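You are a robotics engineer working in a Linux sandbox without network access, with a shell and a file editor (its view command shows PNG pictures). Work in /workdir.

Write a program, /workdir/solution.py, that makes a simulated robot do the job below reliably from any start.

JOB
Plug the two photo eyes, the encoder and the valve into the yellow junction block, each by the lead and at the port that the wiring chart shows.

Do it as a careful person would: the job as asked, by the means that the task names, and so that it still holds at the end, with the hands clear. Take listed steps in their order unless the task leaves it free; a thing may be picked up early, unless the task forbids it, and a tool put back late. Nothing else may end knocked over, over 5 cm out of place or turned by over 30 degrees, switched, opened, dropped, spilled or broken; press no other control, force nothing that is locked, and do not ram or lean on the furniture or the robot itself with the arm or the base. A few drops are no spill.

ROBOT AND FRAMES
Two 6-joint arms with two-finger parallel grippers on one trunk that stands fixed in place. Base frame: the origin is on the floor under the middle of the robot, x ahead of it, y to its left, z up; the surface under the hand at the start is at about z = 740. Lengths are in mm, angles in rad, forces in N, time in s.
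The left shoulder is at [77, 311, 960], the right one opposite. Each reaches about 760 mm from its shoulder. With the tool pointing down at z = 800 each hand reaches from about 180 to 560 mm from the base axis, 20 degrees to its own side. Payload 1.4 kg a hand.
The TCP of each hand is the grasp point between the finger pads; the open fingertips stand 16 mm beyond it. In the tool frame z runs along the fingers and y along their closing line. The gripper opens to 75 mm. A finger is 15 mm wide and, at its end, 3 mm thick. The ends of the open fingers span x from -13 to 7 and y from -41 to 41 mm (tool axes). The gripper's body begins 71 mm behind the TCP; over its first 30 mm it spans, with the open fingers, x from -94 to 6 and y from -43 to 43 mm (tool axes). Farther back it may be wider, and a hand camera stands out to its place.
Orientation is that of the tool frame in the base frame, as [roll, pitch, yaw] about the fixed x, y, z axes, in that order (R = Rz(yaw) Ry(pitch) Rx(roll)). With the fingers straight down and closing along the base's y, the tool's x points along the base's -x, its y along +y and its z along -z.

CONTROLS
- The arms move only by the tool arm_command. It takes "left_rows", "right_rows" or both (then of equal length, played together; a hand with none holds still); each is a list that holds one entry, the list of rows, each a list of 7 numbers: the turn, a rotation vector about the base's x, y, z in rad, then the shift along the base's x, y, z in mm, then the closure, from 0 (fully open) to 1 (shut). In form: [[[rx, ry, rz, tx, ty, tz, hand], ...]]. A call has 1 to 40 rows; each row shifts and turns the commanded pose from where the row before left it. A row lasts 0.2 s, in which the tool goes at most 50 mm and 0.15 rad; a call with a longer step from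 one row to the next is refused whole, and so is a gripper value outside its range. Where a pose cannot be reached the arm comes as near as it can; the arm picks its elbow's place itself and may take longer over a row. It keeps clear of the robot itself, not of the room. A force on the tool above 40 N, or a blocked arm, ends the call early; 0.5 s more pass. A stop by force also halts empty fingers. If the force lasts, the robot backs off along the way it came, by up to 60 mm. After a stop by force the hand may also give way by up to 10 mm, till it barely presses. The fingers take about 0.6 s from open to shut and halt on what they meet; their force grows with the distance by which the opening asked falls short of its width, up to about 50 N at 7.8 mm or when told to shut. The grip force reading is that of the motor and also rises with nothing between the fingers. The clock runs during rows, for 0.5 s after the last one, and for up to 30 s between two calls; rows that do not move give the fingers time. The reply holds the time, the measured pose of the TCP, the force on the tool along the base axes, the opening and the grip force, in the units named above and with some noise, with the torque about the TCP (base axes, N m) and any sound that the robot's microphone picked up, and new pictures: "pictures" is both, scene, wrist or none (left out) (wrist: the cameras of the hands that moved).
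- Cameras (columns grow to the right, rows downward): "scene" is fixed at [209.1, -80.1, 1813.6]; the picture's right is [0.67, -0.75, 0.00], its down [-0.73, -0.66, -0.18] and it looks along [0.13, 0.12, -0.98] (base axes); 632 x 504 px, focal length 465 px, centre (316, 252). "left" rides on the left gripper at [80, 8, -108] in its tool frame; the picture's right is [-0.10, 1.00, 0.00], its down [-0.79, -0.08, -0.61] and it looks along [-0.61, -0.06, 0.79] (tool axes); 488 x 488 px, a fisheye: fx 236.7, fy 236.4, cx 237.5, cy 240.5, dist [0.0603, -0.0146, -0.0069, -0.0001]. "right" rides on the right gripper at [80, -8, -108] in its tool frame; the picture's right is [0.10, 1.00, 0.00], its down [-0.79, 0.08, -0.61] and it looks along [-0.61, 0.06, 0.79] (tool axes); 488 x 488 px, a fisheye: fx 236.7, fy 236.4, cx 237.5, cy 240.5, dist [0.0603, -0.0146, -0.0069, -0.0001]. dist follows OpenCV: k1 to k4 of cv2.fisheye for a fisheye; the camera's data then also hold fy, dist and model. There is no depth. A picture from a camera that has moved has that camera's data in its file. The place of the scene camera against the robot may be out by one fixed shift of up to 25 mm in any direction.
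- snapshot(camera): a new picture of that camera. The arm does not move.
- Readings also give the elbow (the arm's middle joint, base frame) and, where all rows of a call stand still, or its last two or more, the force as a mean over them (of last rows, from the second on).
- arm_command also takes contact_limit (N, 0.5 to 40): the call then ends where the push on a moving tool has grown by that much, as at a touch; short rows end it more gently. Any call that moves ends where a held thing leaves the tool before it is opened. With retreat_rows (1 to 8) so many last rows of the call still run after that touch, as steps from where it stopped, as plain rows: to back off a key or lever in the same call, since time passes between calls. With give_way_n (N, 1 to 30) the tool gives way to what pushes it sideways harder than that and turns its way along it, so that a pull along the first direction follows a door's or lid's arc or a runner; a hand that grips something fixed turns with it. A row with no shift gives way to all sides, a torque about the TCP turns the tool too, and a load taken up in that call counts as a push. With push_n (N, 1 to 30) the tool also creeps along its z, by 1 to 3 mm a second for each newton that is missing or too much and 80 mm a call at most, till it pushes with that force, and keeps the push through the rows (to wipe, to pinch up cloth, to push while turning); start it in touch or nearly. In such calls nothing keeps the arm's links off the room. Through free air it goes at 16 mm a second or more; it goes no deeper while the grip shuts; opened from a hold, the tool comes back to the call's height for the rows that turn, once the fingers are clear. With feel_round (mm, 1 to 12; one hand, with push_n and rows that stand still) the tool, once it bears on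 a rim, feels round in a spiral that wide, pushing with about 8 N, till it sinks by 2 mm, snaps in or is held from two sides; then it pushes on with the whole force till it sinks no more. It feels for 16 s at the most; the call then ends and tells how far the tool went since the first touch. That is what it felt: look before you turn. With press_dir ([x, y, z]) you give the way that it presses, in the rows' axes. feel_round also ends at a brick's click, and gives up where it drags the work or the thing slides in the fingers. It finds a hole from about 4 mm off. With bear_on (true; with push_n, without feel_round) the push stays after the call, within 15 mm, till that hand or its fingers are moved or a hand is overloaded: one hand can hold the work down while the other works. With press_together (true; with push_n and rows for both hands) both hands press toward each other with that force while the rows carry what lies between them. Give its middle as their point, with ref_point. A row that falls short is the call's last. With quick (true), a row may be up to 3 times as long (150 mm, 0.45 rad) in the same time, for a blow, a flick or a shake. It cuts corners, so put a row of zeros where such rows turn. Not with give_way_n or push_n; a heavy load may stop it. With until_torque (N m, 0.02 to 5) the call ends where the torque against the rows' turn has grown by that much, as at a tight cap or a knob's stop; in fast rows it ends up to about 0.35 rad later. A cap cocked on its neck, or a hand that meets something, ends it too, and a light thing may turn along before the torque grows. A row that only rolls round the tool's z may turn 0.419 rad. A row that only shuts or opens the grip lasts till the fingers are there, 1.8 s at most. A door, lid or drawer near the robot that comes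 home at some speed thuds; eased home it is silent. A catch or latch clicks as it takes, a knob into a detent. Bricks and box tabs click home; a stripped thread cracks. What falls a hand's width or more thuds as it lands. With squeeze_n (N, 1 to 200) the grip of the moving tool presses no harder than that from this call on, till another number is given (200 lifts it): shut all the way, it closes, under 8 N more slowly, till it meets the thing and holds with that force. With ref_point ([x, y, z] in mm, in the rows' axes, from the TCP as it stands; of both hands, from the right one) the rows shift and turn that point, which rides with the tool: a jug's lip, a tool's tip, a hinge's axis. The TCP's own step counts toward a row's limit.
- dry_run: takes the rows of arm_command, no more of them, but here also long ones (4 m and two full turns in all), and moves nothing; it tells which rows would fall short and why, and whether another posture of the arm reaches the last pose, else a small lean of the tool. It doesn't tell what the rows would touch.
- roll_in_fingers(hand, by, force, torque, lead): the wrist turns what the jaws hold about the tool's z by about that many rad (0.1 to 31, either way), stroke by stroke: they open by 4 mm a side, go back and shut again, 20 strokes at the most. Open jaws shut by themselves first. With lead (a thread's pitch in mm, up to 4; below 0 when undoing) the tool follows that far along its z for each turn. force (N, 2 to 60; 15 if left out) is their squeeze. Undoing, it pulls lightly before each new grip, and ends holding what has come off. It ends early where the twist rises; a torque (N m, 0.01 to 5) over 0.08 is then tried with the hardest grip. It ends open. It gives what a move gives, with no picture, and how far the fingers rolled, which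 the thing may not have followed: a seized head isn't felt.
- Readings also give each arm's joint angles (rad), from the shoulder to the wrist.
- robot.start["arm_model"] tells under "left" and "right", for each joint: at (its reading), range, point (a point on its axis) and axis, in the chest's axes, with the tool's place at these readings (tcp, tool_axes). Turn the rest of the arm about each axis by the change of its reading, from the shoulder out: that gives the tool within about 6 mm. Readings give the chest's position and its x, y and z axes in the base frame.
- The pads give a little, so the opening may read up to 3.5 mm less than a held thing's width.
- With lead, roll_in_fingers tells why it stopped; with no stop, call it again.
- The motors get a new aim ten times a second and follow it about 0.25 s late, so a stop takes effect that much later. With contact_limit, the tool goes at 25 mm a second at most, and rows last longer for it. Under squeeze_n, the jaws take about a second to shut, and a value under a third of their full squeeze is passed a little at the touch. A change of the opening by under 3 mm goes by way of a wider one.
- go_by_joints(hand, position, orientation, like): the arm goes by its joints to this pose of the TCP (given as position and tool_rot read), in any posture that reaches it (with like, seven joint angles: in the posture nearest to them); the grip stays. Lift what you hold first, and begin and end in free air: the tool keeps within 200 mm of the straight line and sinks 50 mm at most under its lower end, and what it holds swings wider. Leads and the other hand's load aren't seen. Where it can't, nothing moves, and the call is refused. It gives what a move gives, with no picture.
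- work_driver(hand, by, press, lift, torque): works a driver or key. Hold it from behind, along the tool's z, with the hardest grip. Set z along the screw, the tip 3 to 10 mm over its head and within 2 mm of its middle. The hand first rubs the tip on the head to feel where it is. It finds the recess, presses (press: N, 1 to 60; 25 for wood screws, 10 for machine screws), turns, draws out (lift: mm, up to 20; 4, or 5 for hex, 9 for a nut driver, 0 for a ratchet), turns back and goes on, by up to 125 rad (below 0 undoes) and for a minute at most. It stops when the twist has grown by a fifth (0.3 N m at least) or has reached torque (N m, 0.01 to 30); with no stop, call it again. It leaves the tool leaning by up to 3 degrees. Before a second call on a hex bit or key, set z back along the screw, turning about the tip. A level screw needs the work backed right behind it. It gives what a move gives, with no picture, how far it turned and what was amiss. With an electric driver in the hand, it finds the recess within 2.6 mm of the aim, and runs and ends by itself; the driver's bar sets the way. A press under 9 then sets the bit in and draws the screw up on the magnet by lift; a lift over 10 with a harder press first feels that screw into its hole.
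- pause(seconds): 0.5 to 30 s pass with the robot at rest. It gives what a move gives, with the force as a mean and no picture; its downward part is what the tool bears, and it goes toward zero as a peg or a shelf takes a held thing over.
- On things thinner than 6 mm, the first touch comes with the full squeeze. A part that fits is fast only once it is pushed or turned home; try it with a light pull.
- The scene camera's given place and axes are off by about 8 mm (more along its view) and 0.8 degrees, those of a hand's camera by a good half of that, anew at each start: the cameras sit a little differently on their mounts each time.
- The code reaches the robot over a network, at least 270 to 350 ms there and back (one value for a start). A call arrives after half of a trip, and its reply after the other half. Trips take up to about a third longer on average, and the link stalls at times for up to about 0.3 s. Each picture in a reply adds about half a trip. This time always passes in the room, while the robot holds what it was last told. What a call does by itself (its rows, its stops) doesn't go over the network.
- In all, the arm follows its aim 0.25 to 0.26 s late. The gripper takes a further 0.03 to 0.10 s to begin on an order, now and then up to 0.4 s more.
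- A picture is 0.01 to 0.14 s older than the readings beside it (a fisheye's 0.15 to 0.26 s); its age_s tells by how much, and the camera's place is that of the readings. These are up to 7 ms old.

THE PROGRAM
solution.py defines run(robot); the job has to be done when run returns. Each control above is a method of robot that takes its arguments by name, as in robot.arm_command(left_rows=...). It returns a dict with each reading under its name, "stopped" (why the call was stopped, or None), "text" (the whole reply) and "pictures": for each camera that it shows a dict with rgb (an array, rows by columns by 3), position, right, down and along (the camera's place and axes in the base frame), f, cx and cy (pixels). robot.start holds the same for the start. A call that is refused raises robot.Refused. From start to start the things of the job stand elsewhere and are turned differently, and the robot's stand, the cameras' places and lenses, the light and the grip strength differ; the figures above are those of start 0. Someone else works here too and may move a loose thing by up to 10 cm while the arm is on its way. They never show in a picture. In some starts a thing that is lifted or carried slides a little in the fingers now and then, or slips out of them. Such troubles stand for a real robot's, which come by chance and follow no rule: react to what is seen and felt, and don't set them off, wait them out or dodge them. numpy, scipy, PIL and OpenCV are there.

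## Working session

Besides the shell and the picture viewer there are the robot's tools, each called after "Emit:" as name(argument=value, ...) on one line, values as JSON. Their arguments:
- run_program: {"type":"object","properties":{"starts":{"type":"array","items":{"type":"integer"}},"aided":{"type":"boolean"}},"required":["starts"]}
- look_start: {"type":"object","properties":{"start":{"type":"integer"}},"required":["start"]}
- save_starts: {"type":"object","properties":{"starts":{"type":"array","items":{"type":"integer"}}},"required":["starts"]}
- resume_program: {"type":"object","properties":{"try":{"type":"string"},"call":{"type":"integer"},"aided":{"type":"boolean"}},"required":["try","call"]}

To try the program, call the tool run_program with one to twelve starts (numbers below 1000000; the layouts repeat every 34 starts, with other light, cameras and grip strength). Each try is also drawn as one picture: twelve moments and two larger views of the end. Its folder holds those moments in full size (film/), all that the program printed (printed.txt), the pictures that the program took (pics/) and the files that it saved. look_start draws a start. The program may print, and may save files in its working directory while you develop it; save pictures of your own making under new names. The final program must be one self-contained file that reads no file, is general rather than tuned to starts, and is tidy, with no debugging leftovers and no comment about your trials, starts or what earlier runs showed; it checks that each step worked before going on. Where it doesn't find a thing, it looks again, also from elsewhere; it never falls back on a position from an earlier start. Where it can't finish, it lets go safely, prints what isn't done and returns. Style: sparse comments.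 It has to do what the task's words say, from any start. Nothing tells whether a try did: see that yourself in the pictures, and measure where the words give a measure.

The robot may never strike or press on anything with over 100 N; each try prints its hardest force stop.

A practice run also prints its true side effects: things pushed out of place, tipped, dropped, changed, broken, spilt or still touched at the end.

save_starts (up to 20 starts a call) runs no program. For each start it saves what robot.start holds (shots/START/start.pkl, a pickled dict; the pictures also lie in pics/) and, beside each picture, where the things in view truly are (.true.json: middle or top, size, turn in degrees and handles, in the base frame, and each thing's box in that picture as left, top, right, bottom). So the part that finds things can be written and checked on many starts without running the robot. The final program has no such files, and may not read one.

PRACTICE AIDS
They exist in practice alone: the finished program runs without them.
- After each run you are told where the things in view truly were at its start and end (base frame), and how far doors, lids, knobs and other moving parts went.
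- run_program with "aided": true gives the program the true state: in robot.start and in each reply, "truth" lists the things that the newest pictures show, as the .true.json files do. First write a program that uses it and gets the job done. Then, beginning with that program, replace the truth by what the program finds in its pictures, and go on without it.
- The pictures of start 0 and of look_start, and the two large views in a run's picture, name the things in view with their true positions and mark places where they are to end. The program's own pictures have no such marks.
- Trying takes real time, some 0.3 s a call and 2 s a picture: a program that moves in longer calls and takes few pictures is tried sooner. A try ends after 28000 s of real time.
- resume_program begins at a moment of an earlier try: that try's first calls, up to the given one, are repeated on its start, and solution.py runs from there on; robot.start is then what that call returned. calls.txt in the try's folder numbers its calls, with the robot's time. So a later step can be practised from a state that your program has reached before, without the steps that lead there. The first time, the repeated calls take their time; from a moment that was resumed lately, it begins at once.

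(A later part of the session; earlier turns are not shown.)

```bash
cd /workdir; ls; wc -l src/*; ls runs | tail -15
```

```text
__pycache__
build.sh
dev
pics
runs
shots
solution.py
src
start0
view
   48 src/a_head.py
   61 src/b_cam.py
  223 src/c_model.py
   40 src/d_plate.py
  101 src/e_see.py
  120 src/e_spot.py
   36 src/e_wiring.py
   67 src/f_kin.py
  163 src/g_arm.py
  240 src/h_plan.py
  507 src/j_job.py
 1606 total
029_start12
029_start23
029_start26
030_start1
030_start10
030_start11
030_start13
030_start15
030_start16
030_start18
030_start19
030_start22
030_start5
030_start6
030_start8
```

```bash
cd /workdir; cat src/j_job.py
```

```text
LANE_START, LANE_GAP = (100, 38), 38  # where the trailing plug of a lead is laid, and how far behind each that lies there
LANE_ENDS = (80, 558), (125, 558)  # for the leading plugs of the inner and the outer lead on either side
PATIENCE = 24  # setbacks after which the job is given up
PUSHES = ((6, 10), (8, 14), (9, 18), (10, 22))  # mm past the socket's rim, N


def places(x, y, step):
    """Where the centre of a lying plug could be within these ranges."""
    x, y = combine(np.arange(*x, step), np.arange(*y, step))
    return np.c_[x, y, 7 + 10 * ((np.abs(x) < 64) & (np.abs(y) < 359))]


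class Job:
    def __init__(self, robot):
        self.robot, self.room, self.rng = robot, Room(), np.random.default_rng(0)
        self.fit = np.r_[430, 0, BENCH_Z, np.zeros(13)]
        self.arms = [Arm(robot, side, self.fit[:3]) for side in ('left', 'right')]
        self.misses, self.fumbles, self.pinned, self.taken, self.patience = [], [], [], None, PATIENCE

    def park(self, arm):
        if np.abs(arm.q - arm.rest).max() > .15:
            arm.travel(arm.rest, self.room)

    def move(self, arm, q, speed=45):
        self.park(self.arms[arm is self.arms[0]])
        arm.travel(q, self.room, speed)

    def aim(self, arm, eye, azimuth=0, pitch=10):
        """Brings an arm's camera to a place, pitched further up where need be."""
        R = np.array([pitched(azimuth, pitch + more) for more in range(0, 40, 5)])
        p = np.array(eye) - R @ arm.eye.t
        k = (arm.solve(p, R)[1] >= 0).argmax()
        self.move(arm, arm.nearest(p[k], R[k]))

    def locate(self, arm, cam, doubt, keep=True):
        """The camera as the plate in its picture places it, or None. Improves the arms' calibration."""
        placed, share = register(cam, self.room.solids, doubt)
        log('  reg', share, placed.t - cam.t, np.degrees(rotvec(placed.R @ cam.R.T)))  # dev
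        dump('reg', arm, placed, share=share, seated=dict(self.room.seated))  # dev
        if share < .4:
            return None
        if keep:
            arm.sightings.append((arm.q, *arm.tool(placed)))
            self.fit = calibrate(self.arms, self.fit)
        return placed

    def find_plate(self):
        for arm in self.arms:
            pictures = [arm.eye.rgb]
            for x, y in ((330, 200), (380, 60), (260, 330), (260, 100)):
                self.aim(arm, (np.array([x, y * arm.sign, 1080]) - self.fit[:3]) @ turn(Z * self.fit[3]))
                pictures.append(arm.look().rgb)
                mount, contrast = locate_camera(arm.eye, pictures, arm.read('grip_width'))
                log('mount', mount, contrast)  # dev
                if contrast < .35:
                    continue
                arm.eye = arm.eye.at(arm.eye.R, mount)
                place = spot_bar(arm.camera(), 30, (190, 330), (35, 110))
                if place is not None:
                    cam = arm.camera().within(turn(Z * place[3]), place[:3])
                    if not self.arms[0].sightings:
                        self.fit[:4] += np.r_[turn(Z * self.fit[3]) @ place[:3], place[3]]
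                        self.fit = calibrate(self.arms, self.fit)
                    if self.locate(arm, cam, 1.3):
                        break
            else:
                raise Trouble(f'the {arm.side} hand does not find the junction block')
            arm.width = 10
            for eye, azimuth in (((0, 250, 280), -70), ((0, 60, 280), 70)):
                self.aim(arm, np.array(eye) * [1, arm.sign, 1], azimuth * arm.sign, 0)
                self.locate(arm, arm.look(), 1.3)
            log('fit', self.fit[:3], np.degrees(self.fit[3:]))  # dev

    def read_wiring(self):
        for x, y, z in ((-90, -100, 330), (-90, 100, 330), (-40, -200, 380), (-40, 200, 380), (-30, -20, 270), (-30, 20, 270)):
            arm = self.arms[0 if y > 0 else 1]
            self.aim(arm, (min(x, x + 440 - self.fit[0]), y, z), 0, 55)
            chart = read_chart(arm.look())
            dump('chart', arm, arm.camera()); log('chart', chart)  # dev
            if chart:
                self.room.leads, self.room.foot = chart
                return
        raise Trouble('the wiring chart cannot be read')

    def masked(self, cam, colour):
        shapes = [corners(*stalk) for stalk in self.room.stalks()]
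        return cam.without(shapes + FITTINGS if colour == 'black' else shapes)

    def view(self, x, y):
        """A picture of the bench from above that place."""
        arm = self.arms[0 if y > 0 else 1]
        arm.width = 10
        height = max([330] + [top[2] + 180 for _, top in self.room.arches()])
        self.aim(arm, (min(x, x + 440 - self.fit[0]), y, height))
        cam = self.locate(arm, arm.look(), .6, len(arm.sightings) < 5) or arm.camera()
        dump('view', arm, cam, seated=dict(self.room.seated))  # dev
        self.viewer = arm  # dev
        return cam

    def loose(self, cams, colour):
        plugs = find_plugs([self.masked(cam, colour) for cam in cams], colour, places((-150, 400), (-620, 620), 3))
        log('search', colour, *[(p.centre, p.tip, round(p.score, 2)) for p in plugs], truths(self, self.viewer, colour))  # dev
        dump('search', self.viewer, cams[-1], colour=colour, plugs=plugs, seated=dict(self.room.seated))  # dev
        return plugs

    def search(self, colour, near, reach):
        """A loose plug of this lead within reach of that y, and the views that show it."""
        def misses(plug):
            return sum(norm(plug.centre - miss) < 20 for miss in self.misses)

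        side, y = np.sign(near), np.clip(abs(near), 90, 370)
        cams = [self.view(-70, side * (y + 80))]
        for x, y, least in ((-70, y - 80, .55), (-10, y, .5), (-70, 480 - y, .48), (-70, -120, .45), (-70, -350, .4)):
            cams.append(self.view(x, side * y))
            plugs = [plug for plug in self.loose(cams, colour) if plug.score > least and abs(plug.centre[1] - near) < reach]
            plug = max(plugs, key=lambda plug: plug.score - .12 * misses(plug), default=None)
            if plug and (plug.score - .12 * misses(plug) > least or len(cams) > 5):
                return plug, [self.masked(cam, 'black') for cam in cams]
        self.patience -= 2
        raise Trouble(f'no loose {colour} plug is to be seen')

    def survey(self, leads):
        """Where the plugs of these leads lie, first the one that is further to the device's side."""
        cams, ends = [self.view(-70, y) for y in (-380, -150, 150, 380)], {}
        for lead in leads:
            plugs = [plug for plug in self.loose(cams, lead.colour) if plug.score > .45] or [Plug(np.array([200, LENGTH / 2, 7]), Y, 0)]
            first = plugs[0].centre
            second = next((plug.centre for plug in plugs if norm(plug.centre - first) > 200), first - LENGTH * np.sign(plugs[0].tip[1]) * Y)
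            ends[lead] = sorted((first, second), key=lambda centre: -centre[1] * lead.side)
        return ends

    def hover(self, grasp, colour, plug):
        """Looks at a plug from close by and returns where it lies."""
        arm = grasp.arm
        p, R, out = grasp.pose(plug)
        arm.width = 18 if grasp.neck else 30 if self.room.clearance(p, R, 30) > 12 else 21
        self.move(arm, arm.nearest(p + 90 * out, R, arm.solve(p, R)[0]))
        self.locate(arm, arm.look(), .5)
        cam = self.masked(arm.camera(), colour)
        expected = fit_plug([cam], colour, plug.centre, plug.tip, (4, 4, 1, 0, 0, .12))
        plugs = [expected] + find_plugs([cam], colour, places(*(plug.centre[:2, None] + [-120, 120]), 2))
        log('hover', *[(p.centre, p.tip, round(p.score, 2)) for p in plugs])  # dev
        dump('hover', arm, cam, colour=colour, plugs=plugs)  # dev
        plugs = [seen for seen in plugs if seen.score > (.27 if same(seen, plug) else .6)]
        if not plugs:
            raise Trouble(f'the {colour} plug is not where it seemed')
        return max(plugs, key=lambda seen: seen.score + .25 * same(seen, plug) - norm(seen.centre - plug.centre) / 400)

    def follow(self, grasp, colour, plug, last):
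        """Where the plug lies now, seen between the fingertips."""
        arm = grasp.arm
        cam = self.masked(arm.look(), colour)
        plug = fit_plug([cam], colour, plug.centre, plug.tip, (3.5, 3.5, 0, 0, 0, .12))
        log(' near', plug.centre, plug.tip, plug.score, (arm.pose[0] - grasp.pose(plug)[0]) @ arm.pose[1], arm.read('force'))  # dev
        dump('near', arm, cam, colour=colour, plugs=[plug])  # dev
        if plug.score < .2:
            raise Trouble(f'lost sight of the {colour} plug')
        log('  cover', cover(cam, colour, plug, 27 if grasp.neck else 4.5))  # dev
        if last and len(self.fumbles) < 3 and cover(cam, colour, plug, 27 if grasp.neck else 4.5) > .11:
            raise Trouble(f'another cable lies across the {colour} plug')
        return plug

    def pick(self, grasp, colour, plug, heights=(40, 14, 10)):
        """Takes a lying plug and returns how it sits in the tool frame."""
        for height in heights:
            p, R, out = grasp.pose(plug)
            grasp.arm.line(p + height * out, R, 20 if height > 20 else 4.5)
            if grasp.arm.read('force')[2] > 16:
                raise Trouble(f'something keeps the fingers from the {colour} plug')
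            plug = self.follow(grasp, colour, plug, height == heights[-1])
        grasp.arm.grip(14 if grasp.neck else 21 + abs(grasp.skew) / 4)
        return self.clasp(grasp, colour, plug)

    def clasp(self, grasp, colour, plug):
        arm = grasp.arm
        p, R, out = grasp.pose(plug)
        arm.line(p - 2 * out, R, 3)
        log(' down', (arm.pose[0] - p) @ R, (arm.pose[0] - p)[2], arm.read('force'))  # dev
        q = arm.q
        pressed = arm.loaded(q, -3 * Z * (norm(arm.read('force')) < 15))
        arm.play([pressed], 5, q)
        arm.grip(0)
        at, axes = arm.pose
        log(' shut', (at - p) @ R, (at - p)[2], np.degrees(rotvec(axes @ R.T)) @ R, arm.read('grip_width'), arm.read('force'))  # dev
        dump('shut', arm, arm.look()); log('  ', truths(self, arm, colour, plug.centre))  # dev
        arm.play([q], 5, pressed)
        if not (1 if grasp.neck else 10) < arm.read('grip_width') < 14.5:
            raise Trouble(f'the fingers missed the {colour} plug')
        tip = unit(plug.tip @ axes * [1, 0, 1])
        held = Plug((plug.centre - p) @ R * [1, 0, 1] + 1.8 * grasp.flip * np.cross(tip, Y), tip, 1)
        self.taken = at, axes
        arm.line(at + 35 * Z, axes, 10)
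        return self.in_hand(arm, arm.look(), colour, held, .15 if grasp.neck else .33)

    def in_hand(self, arm, cam, colour, held, least=.33):
        p, R = arm.tool(cam)
        cam = cam.within(R, p)
        seen = fit_held(cam, colour, held)
        log('  held', seen.centre, seen.tip, seen.score, arm.read('grip_width'))  # dev
        dump('held', arm, cam, colour=colour, plugs=[seen], prior=held)  # dev
        if seen.score < least or arm.read('grip_width') < 1:
            raise Trouble(f'the {colour} plug has slipped')
        return seen if seen.score > .33 else held

    def lower(self, arm, p, R):
        """Carries what the hand holds to the bench."""
        arm.travel(arm.nearest(p + 40 * Z, R, arm.solve(p, R)[0]), self.room, 30)
        arm.line(p + 10 * Z, R)
        self.taken = None
        arm.line(p - Z, R, 3)

    def set_down(self, grasp, held, rest, via=()):
        p, R, _ = grasp._replace(lean=rest.lean, skew=0).pose(rest)
        p[2] = max(p[2], (rest.centre - R @ held.centre)[2])
        if len(via):
            grasp.arm.line(p + 55 * Z, R, 15, via + p - rest.centre)
        self.lower(grasp.arm, p, R)

    def regrasp(self, grasp, colour, held, rest):
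        """Swings the hand to the slant for the socket while its half open fingers fence the plug in."""
        arm = grasp.arm
        arm.grip(17)
        p, R = arm.pose
        laid = Plug((p + R @ held.centre) * [1, 1, 0] + 7 * Z, unit(R @ held.tip * [1, 1, 0]), 1)
        p, R, _ = grasp_pose(laid.centre, laid.tip, np.linspace(grasp.slant, SLANT, 7), 1, np.full(7, rest.lean))
        arm.play(arm.nearest(p + 3 * Z, R, arm.q), 25)
        cam = self.masked(arm.look(), colour)
        plugs = find_plugs([cam], colour, places(*(laid.centre[:2, None] + [-45, 45]), 2))
        log('caged', laid.centre, *[(p.centre, p.tip, round(p.score, 2)) for p in plugs])  # dev
        dump('near', arm, cam, colour=colour, plugs=plugs)  # dev
        if not plugs or plugs[0].tip @ laid.tip < .7:
            raise Trouble(f'the {colour} plug has sprung away')
        grasp = Grasp(arm, SLANT, 1, rest.lean, 0, np.clip(np.degrees(np.cross(plugs[0].tip, laid.tip)[2]), -25, 25))
        if norm((grasp.pose(plugs[0])[0] - arm.pose[0])[:2]) < 4:
            return self.clasp(grasp, colour, plugs[0])
        arm.grip(28)
        return self.pick(grasp, colour, plugs[0], (25, 14, 10))

    def let_go(self, arm):
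        arm.grip(24)
        arm.shift(50 * unit(Z - arm.pose[1][:, 2]))

    def sight(self, arm, colour, held, doubt, keep):
        """The tool's true pose and the plug in its fingers, seen over the plate."""
        cam = arm.look()
        seen = self.in_hand(arm, cam, colour, held)
        if seen.tip @ held.tip < .985 or norm(seen.centre - held.centre) > 9:
            raise Trouble(f'the {colour} plug has slid in the fingers')
        p, R = arm.pose
        cam = cam.without([p + plug_corners(seen, 30) @ R.T])
        placed = self.locate(arm, cam, doubt, keep) or self.locate(arm, cam, 1, False)
        if placed is None:
            raise Trouble('the plate is not recognised from close by')
        return (*arm.tool(placed), seen)

    def align(self, arm, colour, held, target, gaps):
        """Brings the pin's end upright over the target. Returns its height over it."""
        for k in range(len(gaps) + 4):
            p, R, seen = self.sight(arm, colour, held, *((.5, True) if k == 0 and len(gaps) > 2 else (.25, False)))
            pin = seen.centre + 24 * seen.tip
            error = p + R @ pin - target
            log(' align', error, R @ seen.tip, truths(self, arm, colour, target))  # dev
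            if k >= len(gaps) and norm(error[:2]) < (.7, 1, 1.5, 2.5)[k - len(gaps)] and 0 < error[2] < 6:
                return error[2]
            axes = turn(np.cross(R @ seen.tip, -Z) * (k < len(gaps) - 1)) @ R
            at, now = arm.pose
            goal = target + gaps[min(k, len(gaps) - 1)] * Z - axes @ pin
            arm.line(at + now @ R.T @ (goal - p), now @ R.T @ axes, 8)
        raise Trouble('the plug does not come to stand over its socket')

    def push(self, arm, colour, held, socket, gap):
        """Pushes the plug down from that height. True if it is then fast in the socket."""
        def press(depth, force):
            nonlocal asked
            q = arm.loaded(arm.solve(p - (gap + depth) * Z, R, start)[0], -force * Z)
            arm.play([q], 6, asked)
            asked = asked if arm.short else q

        def offset():
            at, axes, seen = self.sight(arm, colour, held, .9, False)
            log(' push', at + axes @ seen.centre - socket, axes @ seen.tip, arm.pose[0] - p, arm.read('force'), arm.heard, truths(self, arm, colour, socket))  # dev
            return at + axes @ seen.centre - socket

        start = asked = arm.q
        p, R = arm.pose
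        arm.heard = ''
        try:
            for step in ((.5, 0), (2, 3), (4, 6)):
                press(*step)
            if offset()[2] > 22.8:
                return False
            for step in PUSHES:
                if 'snap' not in arm.heard:
                    press(*step)
            seat = offset() - SEAT * Z
            return 'snap' in arm.heard and abs(seat[2]) < 2.5 and norm(seat) < 12
        finally:
            if not arm.reply['stopped']:
                arm.play([arm.q], 10, asked)

    def insert(self, arm, colour, held, name, pose):
        socket = SOCKETS[name]
        self.move(arm, arm.solve(*pose)[0], 30)
        ahead = unit(arm.pose[1][:, 2] * [1, 1, 0])
        for k, probe in enumerate((0, -2.5, 2.5, -5, 5)):
            gap = self.align(arm, colour, held, socket + probe * ahead, (5, 3) if k else (16, 8, 3))
            if self.push(arm, colour, held, socket, gap):
                self.room.seated[name], self.taken = colour, None
                self.withdraw(arm)
                return
            arm.shift(8 * Z, 5)
        raise Trouble(f'the {colour} plug does not go into {name}')

    def recover(self):
        """Lays a held plug back where it was taken, and raises the hands."""
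        for arm in self.arms:
            if arm.width == 0 and self.taken:
                with suppress(Trouble):
                    arm.shift(25 * Z, 10)
                with suppress(Trouble):
                    self.lower(arm, *self.taken)
            if arm.pose[0][2] < 150 or arm.width == 0:
                for _ in range(3):
                    with suppress(Trouble):
                        arm.shift(3 * Z)
                        self.let_go(arm)
                        break
        self.taken = None

    @contextmanager
    def guarded(self):
        try:
            yield
        except Trouble as trouble:
            say(trouble)  # dev
            self.patience -= 1
            self.recover()

    def attempts(self, count):
        """Yields for each try a bias on the planner's costs: more chance, and less of the grasps that have failed."""
        self.misses, self.fumbles = [], []
        for k in range(count):
            if self.patience > 0:
                yield lambda grasp: self.rng.uniform(0, 8 * k) + sum(22 * (grasp.neck == bad.neck) + 18 * (grasp[:3] == bad[:3]) for bad in self.fumbles)

    def take(self, colour, plug, plan):
        """Picks a plug up. Returns where it lay, the grasp, how it sits in it and where to set it down, if anywhere."""
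        grasp = None
        try:
            for _ in range(3):
                grasp, rest = plan(plug)
                plug, before = self.hover(grasp, colour, plug), plug
                if same(plug, before):
                    break
            return plug, grasp, self.pick(grasp, colour, plug), rest
        except Trouble:
            self.misses.append(plug.centre)
            self.fumbles += [grasp] if grasp else []
            raise

    def slide_out(self, lead, leading, trailing, waiting):
        """Draws a lead lengthwise to its device's side, so that its trailing plug comes to lie before the block."""
        start = np.array([LANE_START[0] + waiting * LANE_GAP, LANE_START[1] * lead.side, 7.])
        end = np.array([*LANE_ENDS[is_outer(lead, self.room.leads)], 7.]) * [1, lead.side, 1]
        lifted = False
        for bias in self.attempts(4):
            with self.guarded():
                plug, _ = self.search(lead.colour, leading[1], 240)
                plug, grasp, held, rest = self.take(lead.colour, plug, lambda at: plan_slide(self.room, self.arms, at, end, bias))
                lifted = True
                self.set_down(grasp, held, rest, sweep(plug.centre, trailing, start, lead.side))
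                self.let_go(grasp.arm)
                say(lead.colour, 'carried')  # dev
            if lifted:
                return

    def connect(self, lead, name, y):
        """Brings a plug of a lead into the named socket; of two loose ones, that near this y."""
        colour, others = lead.colour, set(COLOURS) - {lead.colour}
        stances = good_stances(self.room, self.arms, name)
        anchor = next((SOCKETS[other] for other, seated in self.room.seated.items() if seated == colour), None)
        for bias in self.attempts(5 if stances else 0):
            with self.guarded():
                plug, cams = self.search(colour, y, 240 if anchor is None else np.inf)
                _, grasp, held, rest = self.take(colour, plug, lambda at: plan_pick(self.room, self.arms, list(stances), at, lambda: resting_places(at, cams, others, SOCKETS[name], anchor), bias))
                if rest:
                    y = rest.centre[1]
                    self.set_down(grasp, held, rest)
                    if not turns_in_hand(grasp, stances):
                        self.let_go(grasp.arm)
                        say(colour, 'fetched')  # dev
                        continue
                    held = self.regrasp(grasp, colour, held, rest)
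                self.insert(grasp.arm, colour, held, name, stances[grasp.arm])
                say(colour, name, 'in')  # dev
                return

    def wire_block(self):
        """Lays the leads out from front to back, so that none is drawn across another, and plugs each into the block
        as soon as its cable would not arch over a port that is still to be served."""
        tries, self.pinned = Counter(), []
        while self.patience > 0 and (leads := [lead for lead in self.room.leads if lead.port not in self.room.seated and tries[lead] < 5 and lead not in self.pinned]):
            ends = self.survey(leads)
            laid = [lead for lead in leads if lead.device in self.room.seated or tries[lead] > 2 or ends[lead][0][1] * lead.side > 440]
            unlaid = [lead for lead in leads if lead not in laid]
            ready = [lead for lead in laid if not is_outer(lead, leads) and not any(overhangs(lead, ends[other][0]) for other in unlaid)]
            lead = ready[0] if ready else min(unlaid, key=lambda lead: depth(ends[lead], 0))
            tries[lead] += 1
            if ready:
                self.connect(lead, lead.port, ends[lead][1][1])
            elif self.room.pins(ends[lead]):
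                self.pinned.append(lead)
            else:
                self.slide_out(lead, *ends[lead], len(laid))

    def wire_devices(self):
        for lead in sorted(self.room.leads, key=lambda lead: is_outer(lead, self.room.leads)):
            if lead.device not in self.room.seated and lead not in self.pinned:
                self.connect(lead, lead.device, 440 * lead.side)

    def press_home(self, arm, cam, plug):
        """Takes hold of a plug that stands proud of its socket, and pushes it down."""
        (p, R), (at, axes) = arm.tool(cam), arm.pose
        hold = at + axes @ R.T @ (plug.centre + 4.5 * Z - R @ PAD - p)
        arm.line(hold, axes, 8, [hold - 35 * axes[:, 2]])
        arm.grip(0)
        q = arm.q
        pressed = arm.loaded(arm.solve(arm.pose[0] - 5 * Z, axes, q)[0], -16 * Z)
        arm.play([pressed], 6, q)
        arm.play([arm.q], 10, pressed)
        self.withdraw(arm)

    def withdraw(self, arm):
        arm.grip(24)
        arm.shift(-45 * arm.pose[1][:, 2], 10)

    def is_seated(self, name, colour):
        """Looks at a plug in its socket from the side, and pushes it home if it has risen."""
        socket, pressed = SOCKETS[name], False
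        arm, p, R = lookout(self.room, self.arms, name)
        arm.width = 26
        for rise, aside in ((0, 0), (15, 25), (35, -25), (65, 0)):
            self.move(arm, arm.nearest(p + aside * R[:, 1] + rise * Z, R, arm.solve(p, R)[0]))
            cam = self.locate(arm, arm.look(), .8, False)
            if cam is None:
                continue
            seen = fit_outline(cam, colour, Plug(socket + (SEAT + 1.5) * Z, -Z, 1), np.cross(Z, socket - cam.t), (.5, 1, 4, .06, .02, .001))
            log('seated', name, seen.centre - socket, seen.score)  # dev
            dump('seated', arm, cam, colour=colour, plugs=[seen], name=name)  # dev
            if seen.score > .4:
                if pressed or seen.centre[2] < socket[2] + SEAT + 2.5:
                    return True
                say('pressing', name)  # dev
                self.press_home(arm, cam, seen)
                pressed = True
        return False

    def inspect(self):
        """Forgets the plugs that are no longer in their sockets."""
        for name in sorted(self.room.seated, key=lambda name: SOCKETS[name][1]):
            with self.guarded():
                if not self.is_seated(name, self.room.seated[name]):
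                    say(name, 'is empty')  # dev
                    del self.room.seated[name]

    def wire(self):
        """The block comes first, and is served again if a plug has come out of it."""
        for step in 3 * (self.wire_block, self.wire_block, self.wire_devices):
            before = len(self.room.seated), self.patience
            with self.guarded():
                step()
            if (len(self.room.seated), self.patience) != before:
                self.inspect()

    def undone(self):
        return [f'the {lead.colour} lead is not plugged into {name}' for lead in self.room.leads for name in (lead.device, lead.port) if name not in self.room.seated]


def is_outer(lead, leads):
    return any(other.side == lead.side and abs(SOCKETS[other.device][1]) < abs(SOCKETS[lead.device][1]) for other in leads)


def overhangs(lead, centre):
    """Whether a lead's cable, once in the block, would hang over a plug that lies there."""
    return centre[0] < 130 and 30 < (centre - SOCKETS[lead.port])[1] * lead.side < 270


def same(plug, other):
    return norm(plug.centre - other.centre) < 20 and plug.tip @ other.tip > .95


def run(robot):
    job = Job(robot)
    DEV['job'] = job  # dev
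    try:
        job.find_plate()
        job.read_wiring()
        job.wire()
    except Trouble as trouble:
        print('Nothing is plugged in:', trouble)
    for arm in job.arms:
        with job.guarded():
            job.park(arm)
    for lead in job.pinned:
        print(f'The {lead.colour} lead is caught in the wiring chart, and would drag it out of place.')
    for line in job.undone():
        print('Not done:', line)
```

```bash
cd /workdir; cat src/a_head.py src/f_kin.py src/g_arm.py
```

```text
"""Wires two photo eyes, an encoder and a valve to the junction block."""
import copy
from collections import Counter, namedtuple
from contextlib import contextmanager, suppress

import cv2
import numpy as np
from scipy.optimize import least_squares
from scipy.spatial.transform import Rotation

X, Y, Z = np.eye(3)
BENCH_Z = 740
COLOURS = ('green', 'orange', 'purple', 'black')
Lead = namedtuple('Lead', 'colour device port side')
Plug = namedtuple('Plug', 'centre tip score')


class Trouble(Exception):
    """A step did not work out."""


def turn(v):
    return Rotation.from_rotvec(np.asarray(v, float)).as_matrix()


def rotvec(R):
    return Rotation.from_matrix(R).as_rotvec()


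def norm(v):
    return np.linalg.norm(v, axis=-1)


def unit(v):
    v = np.asarray(v, float)
    return v / (norm(v)[..., None] + 1e-12)


def heading(degrees):
    a = np.radians(degrees)
    return np.stack([np.cos(a), np.sin(a), np.zeros_like(a)], -1)


def pitched(azimuth, pitch):
    """Tool axes for fingers raised from straight down by pitch, toward azimuth (degrees)."""
    return turn(Z * np.radians(azimuth)) @ turn(-Y * np.radians(pitch)) @ np.diag([-1., 1, -1])


class Chain:
    """Kinematics of one arm."""

    def __init__(self, start, side):
        model = start['arm_model'][side]
        axes, origin = np.array(start['chest axes'], float), np.array(start['chest position'], float)
        self.real = np.flatnonzero(norm(np.array(model['axis'], float)) > .5)
        self.home = np.array(model['at'])[self.real]
        self.low, self.high = np.array(model['range'])[self.real].T + [[.1], [-.1]]
        self.low[2], self.high[3] = max(self.low[2], .55), min(self.high[3], 1.42)
        self.points = np.array(model['point'])[self.real] @ axes + origin
        self.axes = unit(np.array(model['axis'])[self.real] @ axes)
        self.tcp = np.array(model['tcp']) @ axes + origin
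        self.tool = Rotation.from_matrix((np.array(model['tool_axes']) @ axes).T).as_matrix()
        self.datum = self.solve(np.array([400, 300 if side == 'left' else -300, 850.]), pitched(0, 0))[0]

    def corrected(self, offsets, R, origin):
        """This chain in the frame that has axes R and this origin, with offsets added to its joint readings.
        The readings of the TCP's place are taken to be right in the datum posture."""
        chain = copy.copy(self)
        origin = origin + self.forward(self.datum + offsets)[0] - self.forward(self.datum)[0]
        chain.home, chain.axes, chain.tool = self.home - offsets, self.axes @ R, R.T @ self.tool
        chain.points, chain.tcp = (self.points - origin) @ R, (self.tcp - origin) @ R
        return chain

    def margin(self, q):
        return np.minimum((q - self.low) * [1, 1, .5, 1, 1, 1], self.high - q).min(-1)

    def forward(self, q):
        """TCP, tool axes, Jacobian and joint places, for any number of postures."""
        q = np.asarray(q, float)
        angle = (q - self.home)[..., None, None]
        cross = np.cross(np.eye(3), self.axes[:, None])
        turns = np.eye(3) + np.sin(angle) * cross + (1 - np.cos(angle)) * (cross @ cross)
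        R, t = np.broadcast_to(np.eye(3), q.shape[:-1] + (3, 3)), 0
        axes, joints = [], []
        for k, point in enumerate(self.points):
            axes.append(R @ self.axes[k])
            joints.append(R @ point + t)
            R = R @ turns[..., k, :, :]
            t = joints[-1] - R @ point
        p, axes, joints = R @ self.tcp + t, np.stack(axes, -2), np.stack(joints, -2)
        J = np.concatenate([np.cross(axes, p[..., None, :] - joints), axes], -1).swapaxes(-1, -2)
        return p, R @ self.tool, J, joints

    def solve(self, p, R, seed=None, rounds=40, weight=(1, 1, 1, 200, 200, 200), slack=0):
        """Postures for any number of poses, and whether each is within easy reach."""
        q = np.broadcast_to(self.home if seed is None else seed, np.shape(p)[:-1] + (6,))
        low, high = self.low - slack, self.high + slack
        for _ in range(rounds):
            at, axes, J, _ = self.forward(q)
            off = rotvec((R @ axes.swapaxes(-1, -2)).reshape(-1, 3, 3)).reshape(at.shape)
            error = np.concatenate([p - at, off], -1) * weight
            if norm(error).max(initial=0) < .02:
                break
            Jt = J.swapaxes(-1, -2) * weight
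            pull = (Jt @ error[..., None])[..., 0]
            Jt = Jt * np.where(pull > 0, q < high, q > low)[..., None]
            step = np.linalg.solve(Jt @ Jt.swapaxes(-1, -2) + 100 * np.eye(6), Jt @ error[..., None])[..., 0]
            q = np.clip(q + step * np.minimum(1, .4 / (np.abs(step).max(-1, keepdims=True) + 1e-9)), low, high)
        return q, norm(error) < 1

    def nearest(self, p, R, seed):
        """Postures that come as near to the poses as the joints allow. Height counts most, the tool's axes least."""
        return self.solve(p, R, self.solve(p, R, seed)[0], 30, (1, 1, 4, 90, 90, 90), .05)[0]


STIFFNESS = np.array([250, 250, 300, 11, 11, 11]) * 1e3  # of the joints, N mm / rad
SLOP = np.array([.012, .012, .012, .04, .03, .03])  # usual errors of the joint readings
STAND = [((-300, -217, 0), (161, 217, 853))]  # the robot's own, in the base frame


def hand_balls(width):
    """Balls that fill the hand: x, y, z in the tool frame and radius. The first two are the fingertips."""
    finger = [(0, 2, 11, 5), (-2, 3.5, -2, 6), (-16, 3.5, -4, 5), (-2, 7, -22, 8), (-30, 7, -22, 7), (-8, 12, -50, 12), (-48, 12, -50, 12)]
    fingers = [(x, side * (y + width / 2), z, r) for x, y, z, r in finger for side in (1, -1)]
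    body = [(x, y, z, 10) for x in (-84, -44, -4) for y in (-33, 0, 33) for z in (-81, -115, -150)]
    return np.array(fingers + body + [(84, 0, -114, 22), (40, 0, -115, 18), (-44, 0, -190, 45)])


def box_distance(P, boxes):
    """Distance of points from the nearest box (lowest and highest corner); negative within it."""
    low, high = np.swapaxes(boxes, 0, 1)
    beyond = np.maximum(low - P[..., None, :], P[..., None, :] - high)
    return (norm(np.maximum(beyond, 0)) + np.minimum(beyond.max(-1), 0)).min(-1)


def place_balls(p, R, width):
    balls = hand_balls(width)
    return p[..., None, :] + balls[:, :3] @ R.swapaxes(-1, -2), balls[:, 3]


class Arm:
    """One arm. Its poses are in the plate's frame, as far as that is known, and its postures are joint readings.
    These lead to the pose by the chain 'true'; the links themselves, whose limits hold too, follow the chain 'body'."""

    def __init__(self, robot, side, origin):
        self.robot, self.side, self.sign = robot, side, 1 if side == 'left' else -1
        self.reply, self.heard, self.short, self.width = robot.start, '', False, 75
        self.chain = Chain(robot.start, side)
        self.true = self.body = self.chain.corrected(0, np.eye(3), origin)
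        self.eye = Camera(robot.start['pictures'][side]).within(*self.reading[::-1])
        self.rest = self.chain.solve(np.array([260, 462. * self.sign, 975]), pitched(0, 0))[0]
        self.sightings = []

    def read(self, name):
        return self.reply[f'{self.side}_{name}']

    @property
    def reading(self):
        return np.array(self.read('position')), Rotation.from_euler('xyz', self.read('tool_rot')).as_matrix()

    @property
    def q(self):
        q = np.array(self.read('joint angles'))[self.chain.real]
        (p, R), (at, axes, J, _) = self.reading, self.chain.forward(q)
        weight = np.array([1, 1, 1, 200, 200, 200.])
        return q + np.linalg.lstsq(J * weight[:, None], np.r_[p - at, rotvec(R @ axes.T)] * weight, 1e-2)[0]

    @property
    def pose(self):
        return self.true.forward(self.q)[:2]

    def solve(self, p, R, seed=None, rounds=40):
        """Postures for the poses, and how far each stays from the joints' limits; negative where it is out of reach."""
        q, ok = self.true.solve(p, R, seed, rounds)
        links, fine = self.body.solve(p, R, q, 12)
        return q, np.where(ok & fine, np.minimum(self.true.margin(q), self.body.margin(links)), -1)

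    def nearest(self, p, R, seed=None):
        links = self.body.nearest(p, R, seed)
        return self.true.nearest(*self.body.forward(links)[:2], links)

    def send(self, steps, **options):
        rows = [[*map(float, step), 1 - self.width / 75] for step in steps]
        for k in range(0, len(rows), 40):
            try:
                self.reply = self.robot.arm_command(**{self.side + '_rows': [rows[k:k + 40]]}, **options)
            except self.robot.Refused as refusal:
                raise Trouble(f'the {self.side} arm refused: {refusal}') from refusal
            count_call(self)  # dev
            self.heard += ' '.join(line for line in self.reply['text'].splitlines() if line.startswith('heard'))
            log_heard(self)  # dev
            self.short = 'out of reach' in self.reply['text']
            if self.reply['stopped']:
                raise Trouble(f'the {self.side} arm {self.reply["stopped"].split(" (the")[0]}')

    def grip(self, width):
        self.width = width
        self.send(np.zeros((3, 6)))

    def play(self, path, speed=45, start=None):
        """Moves through the postures, counted from the given one or from where the arm stands."""
        path = np.vstack([self.q if start is None else start, *path])
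        fine = np.vstack([np.linspace(a, b, 20, endpoint=False) for a, b in zip(path, path[1:])] + [path[-1]])
        p, R = self.chain.forward(fine)[:2]
        cost = np.max([norm(np.diff(p, axis=0)) / speed, norm(rotvec(R[1:] @ R[:-1].swapaxes(1, 2))) / .003 / speed,
                       np.abs(np.diff(fine, axis=0)).max(1) / .13], 0)
        total = np.r_[0, np.cumsum(cost + 1e-9)]
        at = np.linspace(0, total[-1], int(total[-1]) + 2)
        p, R = self.chain.forward(np.stack([np.interp(at, total, joint) for joint in fine.T], -1))[:2]
        self.send(np.c_[rotvec(R[1:] @ R[:-1].swapaxes(1, 2)), np.diff(p, axis=0)], **({'contact_limit': 25} if speed < 5 else {}))

    def line(self, p, R, speed=20, via=()):
        at, axes = self.pose
        points = np.array([at, *via, p])
        total = np.r_[0, np.cumsum(norm(np.diff(points, axis=0)) + 1e-9)]
        share = np.linspace(0, 1, 2 + int(total[-1] / 25))[1:]
        points = np.stack([np.interp(share * total[-1], total, values) for values in points.T], -1)
        self.play(self.nearest(points, turn(share[:, None] * rotvec(R @ axes.T)) @ axes, self.q), speed)

    def shift(self, by, speed=20):
        p, R = self.pose
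        self.line(p + by, R, speed)

    def travel(self, goal, room, speed=45):
        """Goes to a posture over whatever stands between."""
        ends = np.array([self.q, goal])
        p, R = self.true.forward(np.linspace(*ends, 25))[:2]
        level = (p[:, 2] + room.lack(*place_balls(p, R, self.width))).max()
        p, R, rise = p[[0, -1]], R[[0, -1]], np.maximum(level - p[[0, -1], 2], 0)
        self.play(self.nearest(p + rise[:, None] * Z, R, ends), speed)
        if rise[1] > 0 or self.short:
            self.play([goal], speed)

    def elbow_room(self, q):
        """How far the hand stays from the robot's stand."""
        centres, radii = place_balls(*self.chain.forward(q)[:2], 0)
        return (box_distance(centres, STAND) - radii).min(-1)

    def loaded(self, q, force):
        """The posture to ask for so that the soft arm stands at q and presses with this force."""
        return q + force @ self.true.forward(q)[2][..., :3, :] / STIFFNESS

    def look(self):
        self.send(np.zeros((1, 6)), pictures='wrist')
        return self.camera()

    def camera(self):
        cam = Camera(self.reply['pictures'][self.side]).at(self.eye.R, self.eye.t)
        cam.hidden = hand_mask(cam, max(self.read('grip_width'), 0))
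        p, R = self.pose
        return cam.at(R @ self.eye.R, p + R @ self.eye.t)

    def tool(self, cam):
        """The pose of the tool that carries this camera."""
        R = cam.R @ self.eye.R.T
        return cam.t - R @ self.eye.t, R


def calibrate(arms, guess):
    """Fits the plate's place and turn and the joints' offsets to all sightings of the plate."""
    def chains(x):
        return [arm.chain.corrected(offsets, turn(Z * x[3]), x[:3]) for arm, offsets in zip(arms, x[4:].reshape(2, 6))]

    def misfit(x):
        parts = [[(x[2] - BENCH_Z) / 2], x[4:] / np.tile(SLOP, 2)]
        for arm, chain in zip(arms, chains(x)):
            if arm.sightings:
                q, p, R = map(np.array, zip(*arm.sightings))
                at, axes = chain.forward(q)[:2]
                parts += [(at - p).ravel() / 2, rotvec(axes @ R.swapaxes(1, 2)).ravel() / .01]
        return np.concatenate(parts)

    x = least_squares(misfit, guess, loss='soft_l1', f_scale=2, x_scale=np.r_[np.ones(3), np.full(13, .003)], max_nfev=12).x
    for arm, chain in zip(arms, chains(x)):
        arm.true, arm.body = chain, arm.chain.corrected(0, turn(Z * x[3]), x[:3])
    return x
```

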